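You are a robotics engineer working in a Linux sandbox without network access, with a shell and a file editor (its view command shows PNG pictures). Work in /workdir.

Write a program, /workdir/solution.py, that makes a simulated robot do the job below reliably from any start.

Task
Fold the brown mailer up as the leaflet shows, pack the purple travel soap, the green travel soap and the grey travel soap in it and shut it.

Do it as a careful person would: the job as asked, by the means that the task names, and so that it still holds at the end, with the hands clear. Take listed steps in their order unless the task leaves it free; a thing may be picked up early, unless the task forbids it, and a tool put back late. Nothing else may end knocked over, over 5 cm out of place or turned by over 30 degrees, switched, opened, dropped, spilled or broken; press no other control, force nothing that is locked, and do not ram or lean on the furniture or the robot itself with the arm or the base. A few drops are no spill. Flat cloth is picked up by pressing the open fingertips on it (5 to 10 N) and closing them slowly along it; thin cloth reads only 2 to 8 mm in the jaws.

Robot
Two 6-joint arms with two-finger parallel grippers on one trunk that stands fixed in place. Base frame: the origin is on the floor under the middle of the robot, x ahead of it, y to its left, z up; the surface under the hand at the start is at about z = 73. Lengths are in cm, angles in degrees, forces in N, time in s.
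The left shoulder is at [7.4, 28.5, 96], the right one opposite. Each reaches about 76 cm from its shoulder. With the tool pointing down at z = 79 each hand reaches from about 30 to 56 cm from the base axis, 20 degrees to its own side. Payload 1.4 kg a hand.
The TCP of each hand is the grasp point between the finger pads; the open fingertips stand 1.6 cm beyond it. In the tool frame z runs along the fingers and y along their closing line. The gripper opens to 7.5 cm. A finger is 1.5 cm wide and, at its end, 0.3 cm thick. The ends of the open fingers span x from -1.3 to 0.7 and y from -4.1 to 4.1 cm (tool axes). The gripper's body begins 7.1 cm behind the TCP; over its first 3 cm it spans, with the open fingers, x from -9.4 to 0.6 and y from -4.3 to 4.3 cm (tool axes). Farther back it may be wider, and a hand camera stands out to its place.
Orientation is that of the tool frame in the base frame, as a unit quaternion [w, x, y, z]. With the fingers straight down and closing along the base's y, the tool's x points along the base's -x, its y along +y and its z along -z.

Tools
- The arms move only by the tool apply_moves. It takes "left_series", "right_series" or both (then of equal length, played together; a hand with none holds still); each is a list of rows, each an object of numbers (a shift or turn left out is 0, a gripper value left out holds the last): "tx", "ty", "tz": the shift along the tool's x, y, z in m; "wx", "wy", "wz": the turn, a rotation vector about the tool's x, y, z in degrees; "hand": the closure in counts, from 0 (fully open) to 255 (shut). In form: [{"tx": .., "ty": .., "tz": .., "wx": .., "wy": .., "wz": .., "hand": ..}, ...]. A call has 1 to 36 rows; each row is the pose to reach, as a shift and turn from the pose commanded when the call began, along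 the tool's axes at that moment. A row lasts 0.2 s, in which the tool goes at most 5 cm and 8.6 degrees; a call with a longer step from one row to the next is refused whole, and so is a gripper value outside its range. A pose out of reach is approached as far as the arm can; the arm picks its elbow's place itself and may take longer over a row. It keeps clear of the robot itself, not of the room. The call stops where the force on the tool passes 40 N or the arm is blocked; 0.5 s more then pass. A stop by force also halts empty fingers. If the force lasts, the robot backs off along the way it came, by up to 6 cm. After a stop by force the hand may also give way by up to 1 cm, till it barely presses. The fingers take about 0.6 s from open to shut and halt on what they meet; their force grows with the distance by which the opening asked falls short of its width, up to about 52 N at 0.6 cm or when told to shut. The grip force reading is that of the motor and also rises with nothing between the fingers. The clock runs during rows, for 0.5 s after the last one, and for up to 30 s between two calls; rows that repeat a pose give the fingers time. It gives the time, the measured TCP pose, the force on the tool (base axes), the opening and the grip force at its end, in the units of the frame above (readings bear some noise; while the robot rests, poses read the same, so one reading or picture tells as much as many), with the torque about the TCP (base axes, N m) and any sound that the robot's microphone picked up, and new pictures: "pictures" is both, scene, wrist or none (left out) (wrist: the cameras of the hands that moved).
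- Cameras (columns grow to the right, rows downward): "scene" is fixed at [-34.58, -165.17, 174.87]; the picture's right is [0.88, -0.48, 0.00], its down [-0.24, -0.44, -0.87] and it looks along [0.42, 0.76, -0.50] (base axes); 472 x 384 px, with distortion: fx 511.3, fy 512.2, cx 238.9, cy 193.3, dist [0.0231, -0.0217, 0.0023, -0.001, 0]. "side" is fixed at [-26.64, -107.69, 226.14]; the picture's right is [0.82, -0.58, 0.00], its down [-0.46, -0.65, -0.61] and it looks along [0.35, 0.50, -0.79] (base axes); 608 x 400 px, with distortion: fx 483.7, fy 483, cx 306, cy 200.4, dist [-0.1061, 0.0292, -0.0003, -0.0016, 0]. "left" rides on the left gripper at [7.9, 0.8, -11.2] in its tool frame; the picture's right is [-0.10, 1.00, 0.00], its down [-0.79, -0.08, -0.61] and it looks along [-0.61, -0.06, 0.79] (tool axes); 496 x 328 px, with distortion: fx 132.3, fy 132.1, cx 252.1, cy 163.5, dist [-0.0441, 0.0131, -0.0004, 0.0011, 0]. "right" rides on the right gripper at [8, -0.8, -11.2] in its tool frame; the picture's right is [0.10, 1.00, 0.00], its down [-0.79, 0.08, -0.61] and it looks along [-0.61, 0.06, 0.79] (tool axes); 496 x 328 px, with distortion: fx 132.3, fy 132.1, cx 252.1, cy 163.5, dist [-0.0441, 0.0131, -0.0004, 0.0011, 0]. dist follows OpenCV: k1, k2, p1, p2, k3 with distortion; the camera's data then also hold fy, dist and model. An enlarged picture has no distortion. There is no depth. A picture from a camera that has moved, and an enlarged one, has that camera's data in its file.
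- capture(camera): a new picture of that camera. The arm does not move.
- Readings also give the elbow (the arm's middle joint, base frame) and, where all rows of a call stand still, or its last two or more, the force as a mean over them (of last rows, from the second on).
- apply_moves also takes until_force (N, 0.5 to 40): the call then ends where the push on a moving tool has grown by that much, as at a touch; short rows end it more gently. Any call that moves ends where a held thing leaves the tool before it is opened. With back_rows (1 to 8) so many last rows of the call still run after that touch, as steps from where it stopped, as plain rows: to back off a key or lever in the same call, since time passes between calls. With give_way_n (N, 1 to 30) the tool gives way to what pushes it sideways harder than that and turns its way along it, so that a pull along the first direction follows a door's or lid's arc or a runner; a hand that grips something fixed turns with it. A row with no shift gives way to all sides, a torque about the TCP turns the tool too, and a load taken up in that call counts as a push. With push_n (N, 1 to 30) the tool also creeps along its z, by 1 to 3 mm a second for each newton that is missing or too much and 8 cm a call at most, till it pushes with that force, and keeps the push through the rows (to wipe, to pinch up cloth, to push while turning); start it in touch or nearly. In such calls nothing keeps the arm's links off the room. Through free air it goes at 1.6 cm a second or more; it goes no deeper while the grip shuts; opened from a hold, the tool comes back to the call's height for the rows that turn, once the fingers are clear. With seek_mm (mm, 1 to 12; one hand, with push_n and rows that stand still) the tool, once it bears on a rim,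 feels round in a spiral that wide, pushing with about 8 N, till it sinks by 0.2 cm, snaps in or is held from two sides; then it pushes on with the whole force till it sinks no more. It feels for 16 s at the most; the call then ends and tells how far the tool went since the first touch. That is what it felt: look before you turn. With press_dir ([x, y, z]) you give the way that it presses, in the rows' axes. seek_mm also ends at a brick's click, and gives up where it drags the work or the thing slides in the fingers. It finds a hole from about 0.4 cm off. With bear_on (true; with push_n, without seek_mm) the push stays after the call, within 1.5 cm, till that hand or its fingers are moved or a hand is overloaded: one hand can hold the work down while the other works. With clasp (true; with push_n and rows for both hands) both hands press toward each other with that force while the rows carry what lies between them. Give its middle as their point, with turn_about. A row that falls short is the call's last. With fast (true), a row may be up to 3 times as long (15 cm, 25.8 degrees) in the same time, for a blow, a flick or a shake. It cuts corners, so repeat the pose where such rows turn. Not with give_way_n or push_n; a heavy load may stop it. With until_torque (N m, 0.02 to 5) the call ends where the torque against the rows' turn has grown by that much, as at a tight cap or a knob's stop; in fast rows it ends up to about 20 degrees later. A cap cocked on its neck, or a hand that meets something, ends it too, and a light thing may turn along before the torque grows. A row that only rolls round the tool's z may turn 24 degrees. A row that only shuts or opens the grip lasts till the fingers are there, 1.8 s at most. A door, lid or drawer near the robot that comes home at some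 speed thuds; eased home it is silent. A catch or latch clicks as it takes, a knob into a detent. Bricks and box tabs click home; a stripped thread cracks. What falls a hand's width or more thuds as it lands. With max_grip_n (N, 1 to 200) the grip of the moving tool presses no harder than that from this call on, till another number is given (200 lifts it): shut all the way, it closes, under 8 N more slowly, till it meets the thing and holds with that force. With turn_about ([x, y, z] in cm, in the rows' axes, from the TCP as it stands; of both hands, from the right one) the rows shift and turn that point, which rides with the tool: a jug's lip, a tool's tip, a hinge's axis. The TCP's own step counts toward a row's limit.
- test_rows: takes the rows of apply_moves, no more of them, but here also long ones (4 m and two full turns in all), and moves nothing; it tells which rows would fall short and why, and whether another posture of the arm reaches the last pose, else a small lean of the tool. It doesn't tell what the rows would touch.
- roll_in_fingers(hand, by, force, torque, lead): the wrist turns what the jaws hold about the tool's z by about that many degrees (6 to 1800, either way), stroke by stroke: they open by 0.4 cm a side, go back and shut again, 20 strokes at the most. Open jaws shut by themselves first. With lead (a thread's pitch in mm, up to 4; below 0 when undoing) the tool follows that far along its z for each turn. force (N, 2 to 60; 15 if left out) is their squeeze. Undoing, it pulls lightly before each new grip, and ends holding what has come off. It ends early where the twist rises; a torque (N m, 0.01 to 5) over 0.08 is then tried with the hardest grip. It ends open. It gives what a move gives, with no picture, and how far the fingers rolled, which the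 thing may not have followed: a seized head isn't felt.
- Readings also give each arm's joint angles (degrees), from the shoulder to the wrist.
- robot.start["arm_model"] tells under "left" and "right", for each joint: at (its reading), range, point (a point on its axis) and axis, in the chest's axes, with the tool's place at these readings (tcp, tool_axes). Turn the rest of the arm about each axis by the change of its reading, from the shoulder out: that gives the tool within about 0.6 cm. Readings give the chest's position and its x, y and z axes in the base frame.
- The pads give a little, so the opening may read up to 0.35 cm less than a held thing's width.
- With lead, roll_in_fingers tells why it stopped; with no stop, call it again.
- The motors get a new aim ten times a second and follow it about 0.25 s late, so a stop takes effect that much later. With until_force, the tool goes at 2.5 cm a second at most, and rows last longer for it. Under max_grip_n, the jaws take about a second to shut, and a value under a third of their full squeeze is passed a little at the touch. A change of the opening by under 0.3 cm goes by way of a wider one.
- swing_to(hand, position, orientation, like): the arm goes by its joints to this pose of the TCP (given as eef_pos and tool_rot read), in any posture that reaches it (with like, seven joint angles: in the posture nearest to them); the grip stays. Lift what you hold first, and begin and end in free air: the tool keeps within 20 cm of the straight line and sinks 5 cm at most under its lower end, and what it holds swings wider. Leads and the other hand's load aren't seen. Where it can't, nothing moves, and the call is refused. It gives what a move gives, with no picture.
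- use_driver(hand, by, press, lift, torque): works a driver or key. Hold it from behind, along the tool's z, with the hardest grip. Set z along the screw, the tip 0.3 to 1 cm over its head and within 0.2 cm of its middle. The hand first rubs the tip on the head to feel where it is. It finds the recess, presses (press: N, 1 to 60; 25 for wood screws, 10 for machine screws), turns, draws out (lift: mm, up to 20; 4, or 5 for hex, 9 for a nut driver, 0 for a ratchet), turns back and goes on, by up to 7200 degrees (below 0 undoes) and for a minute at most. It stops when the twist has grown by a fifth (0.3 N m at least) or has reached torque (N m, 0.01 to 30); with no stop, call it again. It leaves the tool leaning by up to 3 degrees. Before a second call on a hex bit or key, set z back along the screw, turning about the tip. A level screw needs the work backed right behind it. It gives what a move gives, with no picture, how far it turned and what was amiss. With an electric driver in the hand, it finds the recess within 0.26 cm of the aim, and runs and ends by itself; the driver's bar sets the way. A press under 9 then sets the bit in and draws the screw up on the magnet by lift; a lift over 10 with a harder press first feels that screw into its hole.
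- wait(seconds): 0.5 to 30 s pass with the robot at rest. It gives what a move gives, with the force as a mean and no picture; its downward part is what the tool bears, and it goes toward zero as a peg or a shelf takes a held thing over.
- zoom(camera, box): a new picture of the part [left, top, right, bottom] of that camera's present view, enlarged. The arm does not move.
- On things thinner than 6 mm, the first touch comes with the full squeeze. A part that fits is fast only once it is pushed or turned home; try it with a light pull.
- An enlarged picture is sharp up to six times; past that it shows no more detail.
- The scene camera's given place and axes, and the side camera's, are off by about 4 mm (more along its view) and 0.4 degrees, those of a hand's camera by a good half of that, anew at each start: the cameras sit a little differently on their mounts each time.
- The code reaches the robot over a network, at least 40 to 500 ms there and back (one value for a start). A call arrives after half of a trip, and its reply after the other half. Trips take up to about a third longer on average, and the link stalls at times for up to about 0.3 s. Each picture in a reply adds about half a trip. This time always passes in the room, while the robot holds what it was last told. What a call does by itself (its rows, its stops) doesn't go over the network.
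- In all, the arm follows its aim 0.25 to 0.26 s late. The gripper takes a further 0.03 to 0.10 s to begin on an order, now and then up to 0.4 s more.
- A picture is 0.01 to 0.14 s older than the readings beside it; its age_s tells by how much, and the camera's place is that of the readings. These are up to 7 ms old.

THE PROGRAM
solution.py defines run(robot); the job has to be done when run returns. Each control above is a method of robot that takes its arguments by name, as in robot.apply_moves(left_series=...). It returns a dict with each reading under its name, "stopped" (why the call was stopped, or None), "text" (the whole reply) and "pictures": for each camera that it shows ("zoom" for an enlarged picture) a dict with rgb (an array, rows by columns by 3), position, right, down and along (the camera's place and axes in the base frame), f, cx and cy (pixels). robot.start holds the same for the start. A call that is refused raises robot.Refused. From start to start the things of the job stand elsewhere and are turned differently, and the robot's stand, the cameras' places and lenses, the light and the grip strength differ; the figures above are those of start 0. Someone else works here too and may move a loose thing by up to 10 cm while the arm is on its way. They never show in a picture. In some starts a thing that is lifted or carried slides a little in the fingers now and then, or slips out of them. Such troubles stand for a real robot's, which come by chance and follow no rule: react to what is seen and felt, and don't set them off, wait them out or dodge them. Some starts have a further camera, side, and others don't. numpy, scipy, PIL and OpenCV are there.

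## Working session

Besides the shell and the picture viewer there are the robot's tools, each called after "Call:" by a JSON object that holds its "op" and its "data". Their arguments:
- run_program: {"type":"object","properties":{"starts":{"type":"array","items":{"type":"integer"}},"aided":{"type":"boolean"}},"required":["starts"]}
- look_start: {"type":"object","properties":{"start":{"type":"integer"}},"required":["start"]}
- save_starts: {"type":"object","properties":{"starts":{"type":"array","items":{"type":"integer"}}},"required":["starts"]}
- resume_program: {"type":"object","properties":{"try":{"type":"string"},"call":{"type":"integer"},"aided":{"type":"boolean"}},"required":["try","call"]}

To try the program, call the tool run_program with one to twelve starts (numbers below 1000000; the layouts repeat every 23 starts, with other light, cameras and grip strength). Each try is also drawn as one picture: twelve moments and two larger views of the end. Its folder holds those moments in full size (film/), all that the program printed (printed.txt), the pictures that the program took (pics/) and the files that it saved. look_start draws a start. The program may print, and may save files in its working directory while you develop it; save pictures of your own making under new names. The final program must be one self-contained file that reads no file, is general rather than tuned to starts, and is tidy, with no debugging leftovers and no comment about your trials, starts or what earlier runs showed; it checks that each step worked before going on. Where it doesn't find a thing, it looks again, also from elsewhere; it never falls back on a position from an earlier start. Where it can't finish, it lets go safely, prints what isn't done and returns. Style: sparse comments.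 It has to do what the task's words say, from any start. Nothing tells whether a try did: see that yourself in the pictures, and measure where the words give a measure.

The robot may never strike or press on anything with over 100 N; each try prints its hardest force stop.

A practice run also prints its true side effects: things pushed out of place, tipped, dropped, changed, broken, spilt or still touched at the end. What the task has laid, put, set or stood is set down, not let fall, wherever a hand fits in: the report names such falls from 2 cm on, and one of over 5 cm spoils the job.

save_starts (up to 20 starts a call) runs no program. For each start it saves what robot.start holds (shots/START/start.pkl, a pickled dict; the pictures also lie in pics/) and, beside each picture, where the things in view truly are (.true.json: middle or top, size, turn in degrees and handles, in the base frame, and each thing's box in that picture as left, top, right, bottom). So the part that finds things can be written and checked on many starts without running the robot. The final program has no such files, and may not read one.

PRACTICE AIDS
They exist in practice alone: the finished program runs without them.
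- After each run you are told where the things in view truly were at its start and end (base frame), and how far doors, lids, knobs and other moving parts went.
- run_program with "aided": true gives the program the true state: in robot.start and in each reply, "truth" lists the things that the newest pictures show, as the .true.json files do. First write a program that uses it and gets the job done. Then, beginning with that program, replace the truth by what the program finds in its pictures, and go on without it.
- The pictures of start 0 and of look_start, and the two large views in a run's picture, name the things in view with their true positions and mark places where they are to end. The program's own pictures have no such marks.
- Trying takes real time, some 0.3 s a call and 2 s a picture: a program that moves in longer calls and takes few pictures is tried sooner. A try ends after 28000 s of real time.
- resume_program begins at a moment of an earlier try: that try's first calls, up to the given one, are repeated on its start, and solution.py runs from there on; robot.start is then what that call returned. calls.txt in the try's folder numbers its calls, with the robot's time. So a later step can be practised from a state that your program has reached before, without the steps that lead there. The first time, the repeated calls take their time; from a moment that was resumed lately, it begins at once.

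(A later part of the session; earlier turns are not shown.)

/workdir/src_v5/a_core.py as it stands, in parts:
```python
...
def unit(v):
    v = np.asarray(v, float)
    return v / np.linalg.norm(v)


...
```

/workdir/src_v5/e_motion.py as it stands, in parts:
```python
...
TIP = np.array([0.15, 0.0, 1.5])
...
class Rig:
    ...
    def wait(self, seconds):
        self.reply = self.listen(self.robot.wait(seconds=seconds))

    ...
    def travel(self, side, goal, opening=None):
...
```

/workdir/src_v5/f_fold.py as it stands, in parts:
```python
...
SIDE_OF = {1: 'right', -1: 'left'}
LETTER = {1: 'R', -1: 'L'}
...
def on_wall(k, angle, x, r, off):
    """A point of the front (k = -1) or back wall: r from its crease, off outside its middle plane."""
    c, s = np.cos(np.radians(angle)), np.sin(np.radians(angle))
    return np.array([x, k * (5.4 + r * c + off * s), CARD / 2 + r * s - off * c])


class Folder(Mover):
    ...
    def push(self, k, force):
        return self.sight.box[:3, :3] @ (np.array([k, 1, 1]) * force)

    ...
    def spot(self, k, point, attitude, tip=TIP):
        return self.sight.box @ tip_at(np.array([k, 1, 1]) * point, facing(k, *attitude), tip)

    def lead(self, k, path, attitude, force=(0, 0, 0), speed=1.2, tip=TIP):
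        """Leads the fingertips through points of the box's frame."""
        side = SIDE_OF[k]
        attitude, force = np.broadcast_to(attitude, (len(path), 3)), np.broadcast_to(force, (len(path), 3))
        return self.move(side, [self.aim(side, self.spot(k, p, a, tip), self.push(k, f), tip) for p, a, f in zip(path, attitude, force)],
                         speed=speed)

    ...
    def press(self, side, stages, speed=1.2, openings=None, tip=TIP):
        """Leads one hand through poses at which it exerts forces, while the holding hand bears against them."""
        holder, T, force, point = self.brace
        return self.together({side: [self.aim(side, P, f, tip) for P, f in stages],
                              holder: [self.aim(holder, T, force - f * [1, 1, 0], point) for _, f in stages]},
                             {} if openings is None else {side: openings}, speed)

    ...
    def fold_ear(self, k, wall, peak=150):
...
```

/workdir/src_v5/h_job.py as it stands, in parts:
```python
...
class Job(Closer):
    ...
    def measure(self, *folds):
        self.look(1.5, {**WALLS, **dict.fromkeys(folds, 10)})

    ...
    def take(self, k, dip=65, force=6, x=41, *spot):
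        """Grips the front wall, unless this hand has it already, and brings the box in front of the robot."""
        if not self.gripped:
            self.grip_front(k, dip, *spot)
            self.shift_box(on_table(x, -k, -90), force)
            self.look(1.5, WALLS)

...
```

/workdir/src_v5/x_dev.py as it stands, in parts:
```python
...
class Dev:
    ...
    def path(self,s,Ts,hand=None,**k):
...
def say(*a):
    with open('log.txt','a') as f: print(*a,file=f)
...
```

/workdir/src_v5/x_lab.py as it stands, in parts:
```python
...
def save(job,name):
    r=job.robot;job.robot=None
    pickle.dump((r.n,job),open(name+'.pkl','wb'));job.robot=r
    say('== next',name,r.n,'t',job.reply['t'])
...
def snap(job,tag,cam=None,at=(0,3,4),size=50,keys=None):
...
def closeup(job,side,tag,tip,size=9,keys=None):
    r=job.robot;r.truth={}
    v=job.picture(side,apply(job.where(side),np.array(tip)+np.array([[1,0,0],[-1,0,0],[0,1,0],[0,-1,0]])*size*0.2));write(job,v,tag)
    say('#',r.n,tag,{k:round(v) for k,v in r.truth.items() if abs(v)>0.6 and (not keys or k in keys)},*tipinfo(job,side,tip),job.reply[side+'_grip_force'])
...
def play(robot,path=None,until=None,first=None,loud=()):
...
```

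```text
truly, at the start (base frame, cm): brown mailer middle [47.1, -7.4, 73.1], turned -113.0 degrees; travel soap middle [41.1, 27.5, 73.9], turned -109.0 degrees; brown mailer inside top [47.4, -7.6, 73.3], turned -113.0 degrees; travel soap middle [62.4, 40.4, 73.9], turned -146.0 degrees; travel soap middle [47.1, -32.7, 73.9], turned 88.0 degrees; brown mailer right front ear middle [34.0, -15.4, 73.1], turned to -0.0 degrees (shut 90.0, open 0.0); brown mailer front wall middle [38.7, -3.9, 73.1], turned to -0.0 degrees (shut 90.0, open 0.0); brown mailer right outer wall middle [41.6, -20.3, 73.1], turned to -0.0 degrees (shut 90.0, open 0.0); brown mailer right wall top middle [40.1, -24.0, 73.1], turned to 0.0 degrees (shut 90.0, open 0.0); brown mailer right inner wall middle [38.6, -27.6, 73.1], turned to 0.0 degrees (shut 90.0, open 0.0); brown mailer left front ear middle [43.7, 7.5, 73.1], turned to -0.0 degrees (shut 90.0, open 0.0); brown mailer right back ear middle [50.5, -22.3, 73.1], turned to 0.0 degrees (shut 90.0, open 0.0); brown mailer back wall middle [55.4, -10.9, 73.1], turned to -0.0 degrees (shut 90.0, open 0.0); brown mailer left outer wall middle [52.5, 5.5, 73.1], turned to -0.0 degrees (shut 90.0, open 0.0); brown mailer left wall top middle [54.0, 9.2, 73.1], turned to 0.0 degrees (shut 90.0, open 0.0); brown mailer left back ear middle [60.1, 0.6, 73.1], turned to 0.0 degrees (shut 90.0, open 0.0)
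truly, at the end (base frame, cm): brown mailer middle [39.8, 0.4, 73.1], turned -93.0 degrees; travel soap middle [40.1, 0.5, 74.2], turned 88.0 degrees; brown mailer inside top [40.2, 0.4, 73.3], turned -93.0 degrees; travel soap middle [39.9, 0.1, 76.0], turned 87.0 degrees; travel soap middle [40.1, 0.9, 77.8], turned -95.0 degrees; brown mailer left wall top middle [40.3, 10.4, 80.4], turned to 91.8 degrees (shut 90.0, open 0.0); brown mailer right wall top middle [39.4, -9.6, 80.4], turned to 92.2 degrees (shut 90.0, open 0.0); brown mailer left front ear middle [37.3, 10.6, 76.7], turned to 89.5 degrees (shut 90.0, open 0.0); brown mailer left outer wall middle [40.3, 10.8, 76.8], turned to 89.6 degrees (shut 90.0, open 0.0); brown mailer left lid wing middle [40.5, 9.6, 77.5], turned to 89.2 degrees (shut 90.0, open 0.0); brown mailer left inner wall middle [40.3, 10.1, 76.8], turned to 87.7 degrees (shut 90.0, open 0.0); brown mailer right front ear middle [36.3, -9.4, 76.7], turned to 89.5 degrees (shut 90.0, open 0.0); brown mailer right outer wall middle [39.3, -9.9, 76.8], turned to 89.6 degrees (shut 90.0, open 0.0); brown mailer right inner wall middle [39.4, -9.2, 76.8], turned to 87.3 degrees (shut 90.0, open 0.0); brown mailer right lid wing middle [39.6, -8.7, 77.5], turned to 91.5 degrees (shut 90.0, open 0.0); brown mailer left back ear middle [43.2, 10.3, 76.6], turned to 89.5 degrees (shut 90.0, open 0.0)
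truly, parts that move: brown mailer right front ear turns from 90 (shut) to 0 (open) degrees: -0 at the start, -21.1 to 152.8 on the way, 89.5 at the end; brown mailer front wall turns from 90 (shut) to 0 (open) degrees: -0 at the start, -0 to 144.3 on the way, 89.2 at the end; brown mailer right outer wall turns from 90 (shut) to 0 (open) degrees: -0 at the start, -0 to 90.3 on the way, 89.6 at the end; brown mailer right wall top turns from 90 (shut) to 0 (open) degrees: 0 at the start, 0 to 99.4 on the way, 92.2 at the end; brown mailer right inner wall turns from 90 (shut) to 0 (open) degrees: 0 at the start, 0 to 105.1 on the way, 87.3 at the end; brown mailer left front ear turns from 90 (shut) to 0 (open) degrees: -0 at the start, -21.1 to 162.7 on the way, 89.5 at the end; brown mailer right back ear turns from 90 (shut) to 0 (open) degrees: 0 at the start, -12.9 to 142.7 on the way, 89.5 at the end; brown mailer back wall turns from 90 (shut) to 0 (open) degrees: -0 at the start, -0.6 to 141.4 on the way, 91 at the end
The mailer is folded, packed and shut.

start 211: the program ran to its end; ended at 925 s after 503 calls; force stops 0; side effects: none; picture: runs/139_start211/film.png
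truly, at the start (base frame, cm): brown mailer middle [42.1, 16.4, 73.1], turned -100.0 degrees; travel soap middle [38.0, 44.9, 73.9], turned -6.0 degrees; brown mailer inside top [42.5, 16.4, 73.3], turned -100.0 degrees; travel soap middle [58.0, 42.5, 73.9], turned 116.0 degrees; travel soap middle [48.3, -30.1, 73.9], turned -9.0 degrees; brown mailer right front ear middle [31.1, 5.8, 73.1], turned to -0.0 degrees (shut 90.0, open 0.0); brown mailer left front ear middle [35.6, 30.2, 73.1], turned to -0.0 degrees (shut 90.0, open 0.0); brown mailer right wall top middle [38.9, -1.3, 73.1], turned to 0.0 degrees (shut 90.0, open 0.0); brown mailer right outer wall middle [39.6, 2.7, 73.1], turned to -0.0 degrees (shut 90.0, open 0.0); brown mailer right inner wall middle [38.2, -5.1, 73.1], turned to 0.0 degrees (shut 90.0, open 0.0); brown mailer left wall top middle [45.3, 34.1, 73.1], turned to 0.0 degrees (shut 90.0, open 0.0); brown mailer left outer wall middle [44.6, 30.2, 73.1], turned to -0.0 degrees (shut 90.0, open 0.0); brown mailer left inner wall middle [46.0, 38.0, 73.1], turned to 0.0 degrees (shut 90.0, open 0.0); brown mailer front wall middle [33.2, 18.1, 73.1], turned to -0.0 degrees (shut 90.0, open 0.0); brown mailer right back ear middle [48.7, 2.7, 73.1], turned to 0.0 degrees (shut 90.0, open 0.0); brown mailer left back ear middle [53.1, 27.1, 73.1], turned to 0.0 degrees (shut 90.0, open 0.0)
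truly, at the end (base frame, cm): brown mailer middle [39.6, 0.4, 73.1], turned -92.0 degrees; travel soap middle [39.9, -0.1, 74.2], turned -92.0 degrees; brown mailer inside top [40.0, 0.4, 73.3], turned -92.0 degrees; travel soap middle [40.0, 0.0, 76.0], turned 89.0 degrees; travel soap middle [39.9, 0.6, 77.8], turned 88.0 degrees; brown mailer left wall top middle [40.0, 10.5, 80.4], turned to 90.6 degrees (shut 90.0, open 0.0); brown mailer right wall top middle [39.3, -9.6, 80.4], turned to 92.4 degrees (shut 90.0, open 0.0); brown mailer left front ear middle [36.9, 10.6, 76.7], turned to 89.5 degrees (shut 90.0, open 0.0); brown mailer left outer wall middle [40.0, 10.8, 76.8], turned to 89.6 degrees (shut 90.0, open 0.0); brown mailer right front ear middle [36.3, -9.5, 76.7], turned to 89.5 degrees (shut 90.0, open 0.0); brown mailer left lid wing middle [40.2, 9.7, 77.5], turned to 89.2 degrees (shut 90.0, open 0.0); brown mailer left inner wall middle [40.0, 10.1, 76.9], turned to 88.8 degrees (shut 90.0, open 0.0); brown mailer right outer wall middle [39.3, -9.9, 76.8], turned to 89.6 degrees (shut 90.0, open 0.0); brown mailer right inner wall middle [39.3, -9.2, 76.8], turned to 87.1 degrees (shut 90.0, open 0.0); brown mailer right lid wing middle [39.5, -8.8, 77.5], turned to 89.5 degrees (shut 90.0, open 0.0); brown mailer left back ear middle [42.9, 10.3, 76.6], turned to 89.5 degrees (shut 90.0, open 0.0)
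truly, parts that move: brown mailer right front ear turns from 90 (shut) to 0 (open) degrees: -0 at the start, -21.7 to 156.5 on the way, 89.5 at the end; brown mailer left front ear turns from 90 (shut) to 0 (open) degrees: -0 at the start, -21.7 to 159.4 on the way, 89.5 at the end; brown mailer right wall top turns from 90 (shut) to 0 (open) degrees: 0 at the start, 0 to 99.5 on the way, 92.4 at the end; brown mailer right outer wall turns from 90 (shut) to 0 (open) degrees: -0 at the start, -0 to 90.3 on the way, 89.6 at the end; brown mailer right inner wall turns from 90 (shut) to 0 (open) degrees: 0 at the start, 0 to 107.5 on the way, 87.1 at the end; brown mailer left wall top turns from 90 (shut) to 0 (open) degrees: 0 at the start, 0 to 92.3 on the way, 90.6 at the end; brown mailer left outer wall turns from 90 (shut) to 0 (open) degrees: -0 at the start, -0 to 90.3 on the way, 89.6 at the end; brown mailer left inner wall turns from 90 (shut) to 0 (open) degrees: 0 at the start, 0 to 111.6 on the way, 88.8 at the end
The mailer is folded, packed and shut.

start 212: the program ran to its end; ended at 956 s after 521 calls; force stops 0; side effects: none; picture: runs/139_start212/film.png
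truly, at the start (base frame, cm): brown mailer middle [42.7, -13.4, 73.1], turned -103.0 degrees; travel soap middle [48.0, 31.2, 73.9], turned 173.0 degrees; brown mailer inside top [43.1, -13.5, 73.3], turned -103.0 degrees; travel soap middle [33.2, 17.8, 73.9], turned 83.0 degrees; travel soap middle [48.5, -58.7, 73.9], turned 58.0 degrees; brown mailer right front ear middle [31.1, -23.3, 73.1], turned to -0.0 degrees (shut 90.0, open 0.0); brown mailer right outer wall middle [39.4, -27.0, 73.1], turned to -0.0 degrees (shut 90.0, open 0.0); brown mailer front wall middle [33.9, -11.3, 73.1], turned to -0.0 degrees (shut 90.0, open 0.0); brown mailer left front ear middle [36.9, 0.8, 73.1], turned to -0.0 degrees (shut 90.0, open 0.0); brown mailer right wall top middle [38.5, -30.9, 73.1], turned to 0.0 degrees (shut 90.0, open 0.0); brown mailer right inner wall middle [37.6, -34.7, 73.1], turned to 0.0 degrees (shut 90.0, open 0.0); brown mailer right back ear middle [48.5, -27.5, 73.1], turned to 0.0 degrees (shut 90.0, open 0.0); brown mailer back wall middle [51.5, -15.5, 73.1], turned to -0.0 degrees (shut 90.0, open 0.0); brown mailer left outer wall middle [46.0, 0.2, 73.1], turned to -0.0 degrees (shut 90.0, open 0.0); brown mailer left wall top middle [46.9, 4.1, 73.1], turned to 0.0 degrees (shut 90.0, open 0.0); brown mailer left inner wall middle [47.8, 7.9, 73.1], turned to 0.0 degrees (shut 90.0, open 0.0)
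truly, at the end (base frame, cm): brown mailer middle [39.6, 1.0, 73.1], turned -91.0 degrees; travel soap middle [39.6, 0.5, 74.2], turned 89.0 degrees; brown mailer inside top [40.0, 1.0, 73.3], turned -91.0 degrees; travel soap middle [39.6, 1.0, 76.0], turned -91.0 degrees; travel soap middle [39.9, 1.1, 77.8], turned -91.0 degrees; brown mailer left wall top middle [39.8, 11.0, 80.5], turned to 90.2 degrees (shut 90.0, open 0.0); brown mailer right wall top middle [39.4, -9.0, 80.4], turned to 93.1 degrees (shut 90.0, open 0.0); brown mailer left front ear middle [36.7, 11.1, 76.7], turned to 89.5 degrees (shut 90.0, open 0.0); brown mailer left outer wall middle [39.8, 11.3, 76.8], turned to 89.6 degrees (shut 90.0, open 0.0); brown mailer right front ear middle [36.4, -9.0, 76.7], turned to 89.5 degrees (shut 90.0, open 0.0); brown mailer right outer wall middle [39.4, -9.4, 76.8], turned to 89.6 degrees (shut 90.0, open 0.0); brown mailer left lid wing middle [40.0, 10.2, 77.5], turned to 89.2 degrees (shut 90.0, open 0.0); brown mailer left inner wall middle [39.7, 10.6, 76.9], turned to 89.3 degrees (shut 90.0, open 0.0); brown mailer right inner wall middle [39.4, -8.6, 76.8], turned to 86.4 degrees (shut 90.0, open 0.0); brown mailer right lid wing middle [39.6, -8.2, 77.5], turned to 90.9 degrees (shut 90.0, open 0.0); brown mailer left back ear middle [42.7, 11.0, 76.6], turned to 89.5 degrees (shut 90.0, open 0.0)
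truly, parts that move: brown mailer right front ear turns from 90 (shut) to 0 (open) degrees: -0 at the start, -13.9 to 153.1 on the way, 89.5 at the end; brown mailer right outer wall turns from 90 (shut) to 0 (open) degrees: -0 at the start, -0 to 90.3 on the way, 89.6 at the end; brown mailer front wall turns from 90 (shut) to 0 (open) degrees: -0 at the start, -0 to 141.9 on the way, 89.2 at the end; brown mailer left front ear turns from 90 (shut) to 0 (open) degrees: -0 at the start, -13.9 to 161.4 on the way, 89.5 at the end; brown mailer right wall top turns from 90 (shut) to 0 (open) degrees: 0 at the start, -0.2 to 99.5 on the way, 93.1 at the end; brown mailer right inner wall turns from 90 (shut) to 0 (open) degrees: 0 at the start, -0.1 to 102.2 on the way, 86.4 at the end; brown mailer right back ear turns from 90 (shut) to 0 (open) degrees: 0 at the start, -9.7 to 142.8 on the way, 89.5 at the end; brown mailer back wall turns from 90 (shut) to 0 (open) degrees: -0 at the start, -0.6 to 139.9 on the way, 91 at the end
The mailer is folded, packed and shut.

start 213: the program ran to its end; ended at 1015 s after 560 calls; force stops 0; side effects: none; picture: runs/139_start213/film.png
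truly, at the start (base frame, cm): brown mailer middle [31.8, -6.9, 73.1], turned -60.0 degrees; travel soap middle [32.8, 30.8, 73.9], turned -119.0 degrees; brown mailer inside top [32.2, -6.7, 73.3], turned -60.0 degrees; travel soap middle [57.7, 23.6, 73.9], turned 84.0 degrees; travel soap middle [32.2, -39.4, 73.9], turned -110.0 degrees; brown mailer right outer wall middle [38.8, -19.1, 73.1], turned to -0.0 degrees (shut 90.0, open 0.0); brown mailer left lid wing middle [41.4, 12.3, 73.1], turned to 0.0 degrees (shut 90.0, open 0.0); brown mailer right wall top middle [40.8, -22.5, 73.1], turned to 0.0 degrees (shut 90.0, open 0.0); brown mailer right back ear middle [45.7, -13.3, 73.1], turned to 0.0 degrees (shut 90.0, open 0.0); brown mailer right front ear middle [30.3, -22.1, 73.1], turned to -0.0 degrees (shut 90.0, open 0.0); brown mailer left back ear middle [33.4, 8.2, 73.1], turned to 0.0 degrees (shut 90.0, open 0.0); brown mailer right inner wall middle [42.7, -26.0, 73.1], turned to 0.0 degrees (shut 90.0, open 0.0); brown mailer back wall middle [39.7, -2.4, 73.1], turned to -0.0 degrees (shut 90.0, open 0.0); brown mailer front wall middle [24.0, -11.4, 73.1], turned to -0.0 degrees (shut 90.0, open 0.0); brown mailer left wall top middle [22.9, 8.7, 73.1], turned to 0.0 degrees (shut 90.0, open 0.0); brown mailer left inner wall middle [21.0, 12.1, 73.1], turned to 0.0 degrees (shut 90.0, open 0.0)
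truly, at the end (base frame, cm): brown mailer middle [40.7, 0.9, 73.1], turned -91.0 degrees; travel soap middle [40.9, 0.6, 74.2], turned 89.0 degrees; brown mailer inside top [41.1, 0.9, 73.3], turned -91.0 degrees; travel soap middle [41.2, 0.5, 76.0], turned -90.0 degrees; travel soap middle [41.1, 0.8, 77.8], turned 88.0 degrees; brown mailer left wall top middle [40.9, 10.9, 80.5], turned to 89.1 degrees (shut 90.0, open 0.0); brown mailer right wall top middle [40.4, -9.1, 80.4], turned to 91.9 degrees (shut 90.0, open 0.0); brown mailer left front ear middle [37.9, 11.0, 76.7], turned to 89.5 degrees (shut 90.0, open 0.0); brown mailer left outer wall middle [40.9, 11.2, 76.8], turned to 89.6 degrees (shut 90.0, open 0.0); brown mailer left inner wall middle [40.9, 10.5, 76.9], turned to 90.4 degrees (shut 90.0, open 0.0); brown mailer left lid wing middle [41.1, 10.1, 77.5], turned to 89.9 degrees (shut 90.0, open 0.0); brown mailer right front ear middle [37.4, -9.1, 76.7], turned to 89.5 degrees (shut 90.0, open 0.0); brown mailer right outer wall middle [40.4, -9.5, 76.8], turned to 89.6 degrees (shut 90.0, open 0.0); brown mailer right inner wall middle [40.4, -8.8, 76.8], turned to 87.5 degrees (shut 90.0, open 0.0); brown mailer right lid wing middle [40.7, -8.3, 77.5], turned to 91.4 degrees (shut 90.0, open 0.0); brown mailer left back ear middle [43.9, 10.8, 76.6], turned to 89.5 degrees (shut 90.0, open 0.0)
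truly, parts that move: brown mailer right outer wall turns from 90 (shut) to 0 (open) degrees: -0 at the start, -0 to 90.3 on the way, 89.6 at the end; brown mailer left lid wing turns from 90 (shut) to 0 (open) degrees: 0 at the start, -3.7 to 171.4 on the way, 89.9 at the end; brown mailer right wall top turns from 90 (shut) to 0 (open) degrees: 0 at the start, 0 to 99.4 on the way, 91.9 at the end; brown mailer right back ear turns from 90 (shut) to 0 (open) degrees: 0 at the start, -9.4 to 144.6 on the way, 89.5 at the end; brown mailer right front ear turns from 90 (shut) to 0 (open) degrees: -0 at the start, -15 to 150.9 on the way, 89.5 at the end; brown mailer left back ear turns from 90 (shut) to 0 (open) degrees: 0 at the start, -9.4 to 144.8 on the way, 89.5 at the end; brown mailer right inner wall turns from 90 (shut) to 0 (open) degrees: 0 at the start, -0.1 to 109 on the way, 87.5 at the end; brown mailer back wall turns from 90 (shut) to 0 (open) degrees: -0 at the start, -0.6 to 139.7 on the way, 90.9 at the end
The mailer is folded, packed and shut.
```

```bash
cd /workdir; d=runs/139_start204; awk '$4!="apply_moves"{printf "%s@%s%s ", $1, $2, substr($4,1,1)}' $d/calls.txt | cut -c1-2200; echo; ls $d/pics | grep png | sed 's/.png//' | tr '\n' ' ' | sed 's/_zoom//g'
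```

```text
3@4.8c 4@5.6c 5@6.3c 6@7.1c 9@16.9c 10@17.7c 13@27.4z 14@28.2c 15@28.9c 16@29.7c 17@30.5c 19@34.0c 22@42.3z 27@57.5z 30@68.0z 31@68.9z 32@69.6z 40@92.6z 41@93.3z 42@94.0z 45@103.2c 46@104.0c 51@118.3z 52@119.2z 74@168.4w 79@177.7z 80@178.5z 81@179.3z 93@205.9w 97@214.4z 98@215.2z 99@216.0z 110@239.5w 114@248.1z 115@248.9z 116@249.7z 140@323.0w 145@338.0z 146@338.8z 147@339.5z 159@373.6w 163@382.2z 164@383.0z 165@383.8z 180@422.5w 185@436.0z 186@436.8z 187@437.6z 192@448.4w 194@453.0z 195@453.8z 196@454.5z 200@469.0w 203@473.9z 204@474.7z 205@475.4z 209@490.4w 212@495.3z 213@496.0z 214@496.8z 217@503.3s 219@507.7z 220@508.5z 221@509.3z 222@511.1s 227@524.2w 229@527.2z 230@527.9z 231@528.7z 236@544.6w 239@549.7z 240@550.4z 241@551.1z 245@566.1w 248@571.1z 249@571.9z 250@572.6z 254@585.3w 257@590.1z 258@590.9z 259@591.7z 263@604.5w 266@609.5z 267@610.2z 268@611.0z 276@629.5z 277@630.3z 278@631.1z 283@644.1w 285@647.0z 286@647.8z 287@648.6z 291@663.7w 294@668.5z 295@669.2z 296@670.0z 300@682.7w 303@687.5z 304@688.2z 305@689.0z 309@701.7w 312@706.5z 313@707.3z 314@708.1z 322@726.6z 323@727.4z 324@728.1z 329@741.1w 331@744.1z 332@744.9z 333@745.6z 337@760.7w 340@765.6z 341@766.3z 342@767.1z 346@779.7w 349@784.7z 350@785.4z 351@786.2z 355@799.1w 358@804.0z 359@804.8z 360@805.6z 368@824.2z 369@824.9z 370@825.7z 375@838.9w 377@841.8z 378@842.6z 379@843.3z 383@858.3w 386@863.2z 387@863.9z 388@864.7z 396@886.0z 397@886.7z 398@887.6z 402@897.2z 403@897.9z 404@898.7z 409@914.4w 411@917.4z 412@918.2z 413@919.0z 422@941.7z 423@942.4z 424@943.2z 427@948.5z 428@949.3z 429@950.0z 435@962.4z 436@963.1z 437@964.0z 442@977.5z 443@978.2z 444@978.9z 451@991.1z 452@991.9z 453@992.7z 458@1004.1w 473@1029.4z 474@1030.3z 475@1031.1z 500@1091.2z 501@1092.0z 502@1092.7z 505@1102.7z 517@1136.2z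 531@1175.3z 542@1203.8z 543@1204.6z 544@1205.4z 549@1217.2w 551@1220.3z 552@1221.1z 553@1221.9z 559@1236.8w 565@1251.5z 566@1252.3z 567@1253.2z 572@1267.3w 574@1270.3z 575@1271.1z 576@1272.0z 586@1297.2s 588@1302.6z 589@1303.4z 590@1304.1z 591@1307.9s 596@1318.9w 598@1322.2z 599@1323.0z 600@1323.8z 606@1348.5w 613@1363.2z 614@1364.0z 615@1364.8z 624@1384.8z 625@1385.6z 626@1386.4z 628@1389.5z 629@1390

000_left 000_right 000_scene 000_side 003_left 004_right 006_scene 007_side 011_left 013_right 017 018_scene 019_right 020_left 021_side 024_left 028 036 040 041 042 054 055 056 060_left 061_right 069 070 103 105 106 125 126 127 144 145 146 180 181 182 200 201 202 225 226 227 234 235 237 244 245 246 254 255 256 262 263 264 272 273 274 283 284 285 293 294 295 302 303 304 312 313 314 323 324 325 332 333 334 342 343 344 351 352 353 361 362 363 371 372 373 381 382 383 390 391 392 400 401 402 409 410 411 420 421 422 429 430 431 438 439 440 449 450 451 455 456 457 465 466 467 476 477 478 481 482 483 489 490 491 497 498 499 506 507 508 529 530 531 557 558 559 562 575 589 601 602 603 610 611 612 624 625 626 634 635 636 648 649 650 658 659 660 674 675 676 685 686 687 689 690 691 693 694 695 707 708 709 
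```

```bash
cd /workdir && python3 - <<'E'
from PIL import Image, ImageDraw
ns = [272, 273, 274, 283, 284, 285, 312, 313, 314, 429, 430, 431, 707, 708, 709]
W, H = 420, 280
sheet = Image.new('RGB', (3*W, 5*H))
for i, n in enumerate(ns):
    im = Image.open('runs/139_start204/pics/%03d_zoom.png' % n).convert('RGB').resize((W, H))
    ImageDraw.Draw(im).text((4, 4), str(n), fill='yellow')
    sheet.paste(im, (i % 3 * W, i // 3 * H))
sheet.save('ear204.png')
E
```

```text
(no output)
```

View /workdir/ear204.png

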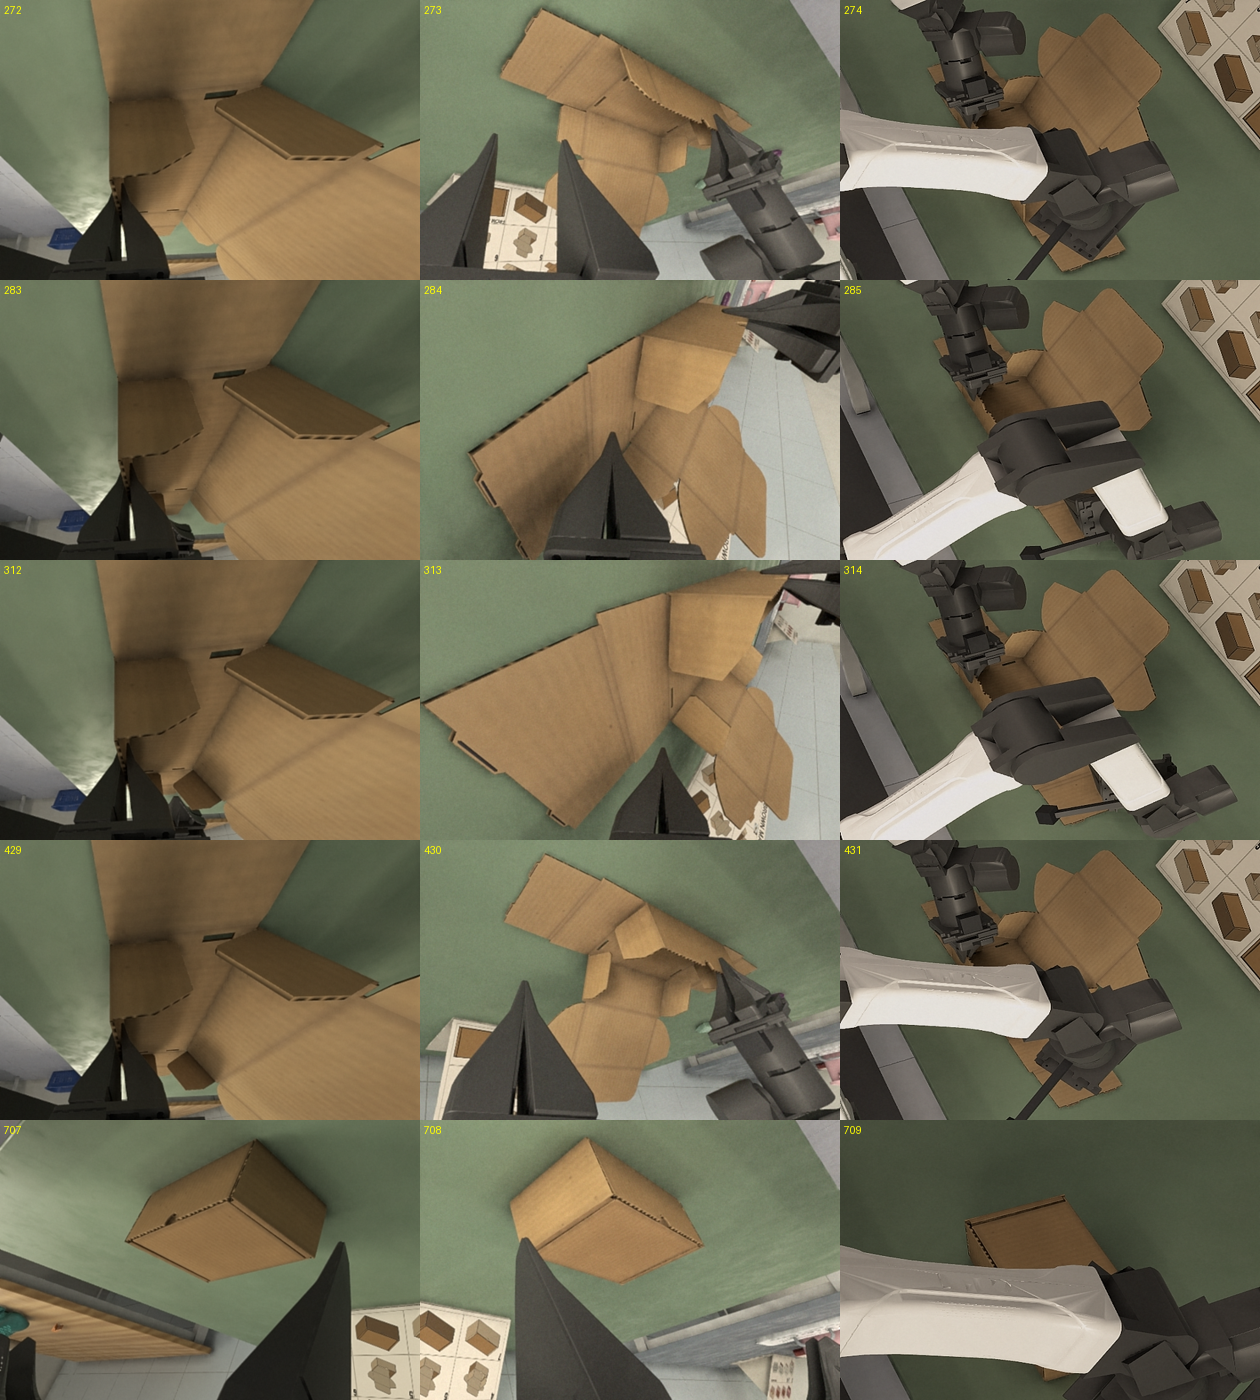

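```bash
cd /workdir && cmp solution.py good_v5.py && echo backed_up; cat src/x_lab.py | head -120; grep -n "def fold_ear" -A24 src/f_fold.py
```

```text
backed_up
import pickle,json,os,traceback
from h_job import *
from x_dev import say,true_angles,true_base,SHORT
from c_vis0 import true_box
DRY=os.environ.get('DRY')
JOINT_FRICTION = np.array([0.3, 0.55, 0.5, 0.06, 0.06, 0.06])
def exerted(self, command, T, point):
    """The force that the tool point exerts, from how far the joints stand off their command."""
    torque = np.radians(self.solve(command)[0] - self.solve(T)[0]) * JOINT_STIFFNESS
    return np.linalg.lstsq(self.levers(T, point) / JOINT_FRICTION[:, None], torque / JOINT_FRICTION, rcond=None)[0]

def tip_in_box(self, side, tip=TIP):
    return apply(inv(self.sight.box) @ self.where(side), tip)

Arm.exerted=exerted;Folder.tip_in_box=tip_in_box
class Counted:
    def __init__(s,robot,n=0): s.r=robot;s.n=n;s.start=robot.start;s.Refused=robot.Refused;s.truth={};s.base=None;s.soaps=[];s.last=robot.start
    def __getattr__(s,k):
        f=getattr(s.r,k)
        def g(**kw):
            s.n+=1;r=f(**kw)
            extra=[l for l in r['text'].split('\n') if l and not l.startswith(('t:','stops so far','left_','right_','chest','head pan','left joints allow','right joints allow'))]
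            if k!='zoom' and k!='capture' and (extra or r['stopped']): say('   !',s.n,k,' | '.join(extra) or r['stopped'])
            s.last=r
            if k!='zoom' and k!='capture':
                with open('forces.txt','a') as o: print(s.n,k,r['t'],*[(h[0],r[h+'_ft_force'],r[h+'_gripper_width'],r[h+'_grip_force'],np.round(r[h+'_joint angles']).astype(int).tolist()) for h in SIDES],file=o)
            if r.get('truth'):
                s.truth.update(true_angles(r));s.base=true_base(r) or s.base
                s.soaps=[t for t in r['truth'] if t['name']=='travel soap'] or s.soaps
            return r
        return g
def save(job,name):
    r=job.robot;job.robot=None
    pickle.dump((r.n,job),open(name+'.pkl','wb'));job.robot=r
    say('== next',name,r.n,'t',job.reply['t'])
def restore(robot,path):
    n,job=pickle.load(open('/workdir/runs/'+path+'.pkl','rb'));job.robot=Counted(robot,n);job.__class__=Job;job.clicks=0
    if DRY: robot.T=dict(job.command);robot.w=dict(job.opening);job.reply=robot.reply()
    return job
def write(job,v,tag):
    os.makedirs('snaps',exist_ok=True)
    im=v.picture['rgb'].copy();cv2.putText(im,'%d %s'%(job.robot.n,tag),(4,18),0,0.6,(255,255,0),1,cv2.LINE_AA)
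    cv2.imwrite('snaps/%04d.png'%job.robot.n,im[...,::-1])
def snap(job,tag,cam=None,at=(0,3,4),size=50,keys=None):
    r=job.robot;r.truth={};r.base=None
    P=apply(job.sight.box,np.array(at)+np.array([[1,0,0],[-1,0,0],[0,1,0],[0,-1,0],[0,0,.6],[0,0,-.3]])*size*0.4)
    if cam is None:
        def seen(n):
            L=copy(job.lenses[n]);L.spheres=np.vstack([job.spheres(s) for s in SIDES]);return L.clear(spread(job.sight.frames(),*PATCHES)).mean()
        cam=max(job.fixed,key=seen)
    v=job.picture(cam,P)
    if v is not None: write(job,v,tag)
    b=r.base
    say('#',r.n,tag,b and (b[0][:2],b[1],b[2]),{k:round(v) for k,v in r.truth.items() if abs(v)>1.5 and (not keys or k in keys)})
def tipinfo(job,side,tip=TIP):
    B=job.sight.box
    return 'tip',apply(inv(B)@job.where(side),tip).round(2),'F',(B[:3,:3].T@job.arms[side].exerted(job.command[side],job.reading(side),tip)).round(1),'w',job.width(side)
CAM=dict(at=(0,3,4),size=46);LOUD=dict(mark=True,note=True)
def _mark(job,tag,side=None,tip=TIP):
    if LOUD['mark']:
        snap(job,tag,**CAM)
        if side: say('     ',*tipinfo(job,side,tip))
Rig.mark=Folder.mark=_mark
Rig.note=Folder.note=lambda j,*a: LOUD['note'] and say('     ',*a)
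def closeup(job,side,tag,tip,size=9,keys=None):
    r=job.robot;r.truth={}
    v=job.picture(side,apply(job.where(side),np.array(tip)+np.array([[1,0,0],[-1,0,0],[0,1,0],[0,-1,0]])*size*0.2));write(job,v,tag)
    say('#',r.n,tag,{k:round(v) for k,v in r.truth.items() if abs(v)>0.6 and (not keys or k in keys)},*tipinfo(job,side,tip),job.reply[side+'_grip_force'])
Folder.closeup=lambda j,*a,**k: LOUD.get('close') and closeup(j,*a,**k)
_look=Rig.look
def look(job,slide=1.0,doubts={},*a,**k):
    if DRY: return None
    r=job.robot;r.truth={};r.base=None;n=r.n
    f=_look(job,slide,doubts,*a,**k);S=job.sight;b=r.base
    say('  look',n,S.box[:2,3].round(1),round(heading(S.box)),'true',b and (b[0][:2],b[1]),'%.2f'%f.share,' '.join('%s %d/%s'%(k,round(S.angles[k]),round(r.truth[k]) if k in r.truth else '?') for k in HINGES if doubts.get(k,0)>=10 or abs(S.angles[k]-r.truth.get(k,S.angles[k]))>5 or k in ('front','back')))
    if os.environ.get('KEEP') or LOUD.get('keep'):
        os.makedirs('looks',exist_ok=True);pickle.dump(([(v.name,v.picture,v.reading,v.spheres,v.tint) for v,_ in f.jitters],job.before,slide,doubts,dict(r.truth),b),open('looks/%04d.pkl'%n,'wb'))
    return f
def look2(job,*a,**k):
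    import copy as C;job.before=C.deepcopy(job.sight)
    try: return look(job,*a,**k)
    finally: job.before=None
Rig.look=look2
_las=Mover.look_at_soap
def las(job,side,kind):
    if DRY: return 0
    d=_las(job,side,kind);F=job.soaps[kind];t=min(job.robot.soaps,key=lambda t:np.linalg.norm(F[:3,3]-t['centre']),default=None)
    say('  soap',job.robot.n,kind,'off %.1f'%d,F[:2,3].round(1),round(heading(F)),'true',t and (t['centre'],t['yaw']));return d
Mover.look_at_soap=las
def _report(j,name,e):
    say('TROUBLE',name,j.robot.n,repr(e),[f.name for f in traceback.extract_tb(e.__traceback__)][1:]);snap(j,'trouble',**CAM)
    if LOUD.get('stop'): raise e
Job.report=_report
def play(robot,path=None,until=None,first=None,loud=()):
    j=restore(robot,path) if path else Job(Counted(robot))
    if not hasattr(j,'locked'): j.locked=set() if j.sight.angles['outerR']<80 else {1,-1}
    names=list(Job.STEPS);first=first or (path.split('/')[1] if path else names[0])
    for name in names[names.index(first):]:
        save(j,name)
        if name==until: break
        LOUD.update(mark=name in loud,note=name in loud)
        try: j.perform(name)
        except Exception as e: say('GIVEN UP',repr(e));LOUD.get('stop') or j.give_up();break
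        if not LOUD['mark']: snap(j,name,keys=['-'] if name!='shut' else None,**CAM)
    else: LOUD['mark']=True;j.mark('end');say('DONE',j.robot.n,j.reply['t'])
    return j

def adopt(robot,start,n,**assume):
    """A fresh Job at a resumed moment of an unaided try."""
    s0=pickle.load(open('/workdir/shots/%d/start.pkl'%start,'rb'))
    R=Counted(robot,n);keep=R.start;R.start=s0;j=Job(R);R.start=keep;j.reply=robot.start
    for side in SIDES:
        j.command[side]=j.reading(side);j.opening[side]=min(OPEN,j.width(side));j.anchor(side)
    for c in j.lenses: R.capture(camera=c)
    j.sight.angles={h:90. for h in HINGES};j.sight.angles.update(R.truth);j.sight.angles.update(assume)
    j.sight.box=on_table(*R.base[0][:2],R.base[1]);j.locked={1,-1};j.sight.box[2,3]=TABLE
    say('adopt',R.base,R.truth)
    j.park('right');views=[j.capture(c) for c in j.lenses]
    for st in SURVEY[:2]: views+=j.look_over_table(st)
    fit=j.sight.fit(views,1.0,{});j.sight.accept(fit)
201:    def fold_ear(self, k, wall, peak=150):
202-        name = ('ear_b' if wall > 0 else 'ear_f') + LETTER[k]
203-        angle, start = self.sight.angles['back' if wall > 0 else 'front'], min(self.sight.angles[name], 20)
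204-
205-        def attitude(a):
206-            return np.interp(a, [30, 110], [165, 148]) if wall > 0 else 172, 27, 90
207-
208-        def point(a, r=3.7, off=0.6):
209-            c, s = np.cos(np.radians(a)), np.sin(np.radians(a))
210-            return on_wall(wall, angle, 10 + r * c + off * s, 1.3, off * c - r * s)
211-
212-        def stage(a, load):
213-            return self.spot(k, point(a), attitude(a)), self.push(k, unit(point(a, off=0) - point(a))) * load
214-
215-        self.travel(SIDE_OF[k], self.spot(k, point(start, 7, 3), attitude(0)), 0)
216-        self.lead(k, [point(start, 3.7, 2.5), point(start)], attitude(0))
217-        self.mark('at ear', SIDE_OF[k])
218-        self.press(SIDE_OF[k], [stage(a, np.clip(a / 20, 0, 2.5)) for a in np.linspace(start, peak, 12)])
219-        self.wait(3)
220-        self.mark('ear peak', SIDE_OF[k])
221-        self.press(SIDE_OF[k], [stage(a, 0) for a in (110, 90, 70)])
222-        self.lead(k, [point(40, 5.5), point(30, 8)], attitude(0), speed=2)
223-        self.sight.angles[name] = 83
224-
225-    def jaw_pose(self, k, point, dip, opening=0, lean=27):
```

```bash
cd /workdir && cat > solution.py <<'E'
import sys; sys.path.insert(0,'/workdir/src')
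from x_lab import *

def ear(self, k, wall, R=3.7, H=1.3, L=2.5, peak=150, staged=True):
    name = ('ear_b' if wall > 0 else 'ear_f') + LETTER[k]
    angle, start = self.sight.angles['back' if wall > 0 else 'front'], min(self.sight.angles[name], 20)
    def attitude(a):
        return np.interp(a, [30, 110], [165, 148]) if wall > 0 else 172, 27, 90
    def point(a, r=R, off=0.6):
        c, s = np.cos(np.radians(a)), np.sin(np.radians(a))
        return on_wall(wall, angle, 10 + r * c + off * s, H, off * c - r * s)
    def stage(a, load):
        return self.spot(k, point(a), attitude(a)), self.push(k, unit(point(a, off=0) - point(a))) * load
    self.travel(SIDE_OF[k], self.spot(k, point(start, 7, 3), attitude(0)), 0)
    self.lead(k, [point(start, R, 2.5), point(start)], attitude(0))
    for part in np.linspace(start, peak, 12).reshape(4, 3):
        self.press(SIDE_OF[k], [stage(a, np.clip(a / 20, 0, L)) for a in part])
        closeup(self, SIDE_OF[k], 'a%d' % part[-1], TIP, 24, keys=[name, 'back'])
        say('       want', point(part[-1]).round(2))
    self.wait(3)
    snap(self, 'peak', 'left', at=(9, 4, 2), size=16, keys=[name, 'back'])
    self.press(SIDE_OF[k], [stage(a, 0) for a in (110, 90, 70)])
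    self.lead(k, [point(40, 5.5), point(30, 8)], attitude(0), speed=2)
    self.sight.angles[name] = 83
    self.measure(name)

def run(robot):
    j = play(robot, until='ears_right')
    LOUD.update(mark=False, note=False)
    j.take(-1); j.fold_ear(1, -1); j.measure('ear_fR')
    save(j, 'back_ear')
    for v in (dict(), dict(R=2.8, H=2.3, L=4), dict(R=3.3, H=3.3, L=4)):
        say('VARIANT', v)
        ear(j, 1, 1, **v)
E
```

```text
(no output)
```

Call:
{"op": "run_program", "data": {"starts": [204], "aided": true}}

```text
start 204: the program ran to its end; ended at 659 s after 305 calls; force stops 0; side effects: parcel front is still touched; picture: runs/140_start204/film.png
truly, at the start (base frame, cm): brown mailer middle [37.2, 8.3, 73.1], turned -112.0 degrees; travel soap middle [33.3, 41.9, 73.9], turned -38.0 degrees; brown mailer inside top [37.5, 8.2, 73.3], turned -112.0 degrees; travel soap middle [54.0, 49.4, 73.9], turned 132.0 degrees; travel soap middle [40.3, -29.1, 73.9], turned 109.0 degrees; brown mailer left front ear middle [33.6, 23.2, 73.1], turned to -0.0 degrees (shut 90.0, open 0.0); brown mailer left outer wall middle [42.5, 21.3, 73.1], turned to -0.0 degrees (shut 90.0, open 0.0); brown mailer left wall top middle [44.0, 25.0, 73.1], turned to 0.0 degrees (shut 90.0, open 0.0); brown mailer left inner wall middle [45.5, 28.6, 73.1], turned to 0.0 degrees (shut 90.0, open 0.0); brown mailer front wall middle [28.8, 11.7, 73.1], turned to -0.0 degrees (shut 90.0, open 0.0); brown mailer left back ear middle [50.1, 16.4, 73.1], turned to 0.0 degrees (shut 90.0, open 0.0); brown mailer back wall middle [45.5, 4.9, 73.1], turned to -0.0 degrees (shut 90.0, open 0.0); brown mailer right front ear middle [24.2, 0.2, 73.1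], turned to -0.0 degrees (shut 90.0, open 0.0); brown mailer left lid wing middle [58.2, 12.5, 73.1], turned to 0.0 degrees (shut 90.0, open 0.0); brown mailer right inner wall middle [28.8, -11.9, 73.1], turned to 0.0 degrees (shut 90.0, open 0.0); brown mailer right outer wall middle [31.8, -4.6, 73.1], turned to -0.0 degrees (shut 90.0, open 0.0)
truly, at the end (base frame, cm): brown mailer middle [41.3, 1.7, 73.1], turned -89.0 degrees; travel soap middle [33.0, 46.9, 73.9], turned -38.0 degrees; brown mailer inside top [41.7, 1.7, 73.3], turned -89.0 degrees; travel soap middle [54.0, 49.4, 73.9], turned 132.0 degrees; travel soap middle [41.2, -46.5, 73.9], turned 109.0 degrees; brown mailer front wall middle [36.0, 1.6, 76.8], turned to 91.1 degrees (shut 90.0, open 0.0); brown mailer left front ear middle [38.2, 11.5, 76.6], turned to 93.4 degrees (shut 90.0, open 0.0); brown mailer right wall top middle [41.7, -16.3, 73.2], turned to -0.1 degrees (shut 90.0, open 0.0); brown mailer right inner wall middle [41.8, -20.2, 73.2], turned to -0.1 degrees (shut 90.0, open 0.0); brown mailer right outer wall middle [41.6, -12.3, 73.2], turned to 0.1 degrees (shut 90.0, open 0.0); brown mailer right back ear middle [46.6, -8.5, 77.4], turned to 82.2 degrees (shut 90.0, open 0.0); brown mailer right front ear middle [38.6, -8.5, 76.6], turned to 85.8 degrees (shut 90.0, open 0.0); brown mailer right lid wing middle [53.6, -10.0, 83.7], turned to 0.4 degrees (shut 90.0, open 0.0); brown mailer left back ear middle [46.2, 12.0, 77.4], turned to 85.3 degrees (shut 90.0, open 0.0); brown mailer left outer wall middle [41.1, 15.7, 73.2], turned to 0.4 degrees (shut 90.0, open 0.0); brown mailer back wall middle [48.6, 1.9, 76.3], turned to 60.2 degrees (shut 90.0, open 0.0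)
truly, parts that move: brown mailer left front ear turns from 90 (shut) to 0 (open) degrees: -0 at the start, -13.6 to 161.2 on the way, 93.4 at the end; brown mailer left outer wall turns from 90 (shut) to 0 (open) degrees: -0 at the start, -0 to 1 on the way, 0.4 at the end; brown mailer left wall top turns from 90 (shut) to 0 (open) degrees: 0 at the start, -0.1 to 0 on the way, -0 at the end; brown mailer left inner wall turns from 90 (shut) to 0 (open) degrees: 0 at the start, 0 to 0 on the way, -0 at the end; brown mailer front wall turns from 90 (shut) to 0 (open) degrees: -0 at the start, -0 to 141.7 on the way, 91.1 at the end; brown mailer left back ear turns from 90 (shut) to 0 (open) degrees: 0 at the start, -3 to 148 on the way, 85.3 at the end; brown mailer back wall turns from 90 (shut) to 0 (open) degrees: -0 at the start, -0.6 to 136.1 on the way, 60.2 at the end; brown mailer right front ear turns from 90 (shut) to 0 (open) degrees: -0 at the start, -13.6 to 148.9 on the way, 85.8 at the end
```

```bash
cd /workdir && cp solution.py lab_ear.py; cp good_v5.py solution.py; sed -n '/next ears_left/,$p' runs/140_start204/printed.txt | cut -c1-200 | head -70; ls runs/140_start204/snaps | tail -16 | tr '\n' ' '
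```

```text
0234.png 0258.png 0260.png 0262.png 0264.png 0266.png 0275.png 0277.png 0279.png 0281.png 0283.png 0292.png 0294.png 0296.png 0298.png 0300.png 
```

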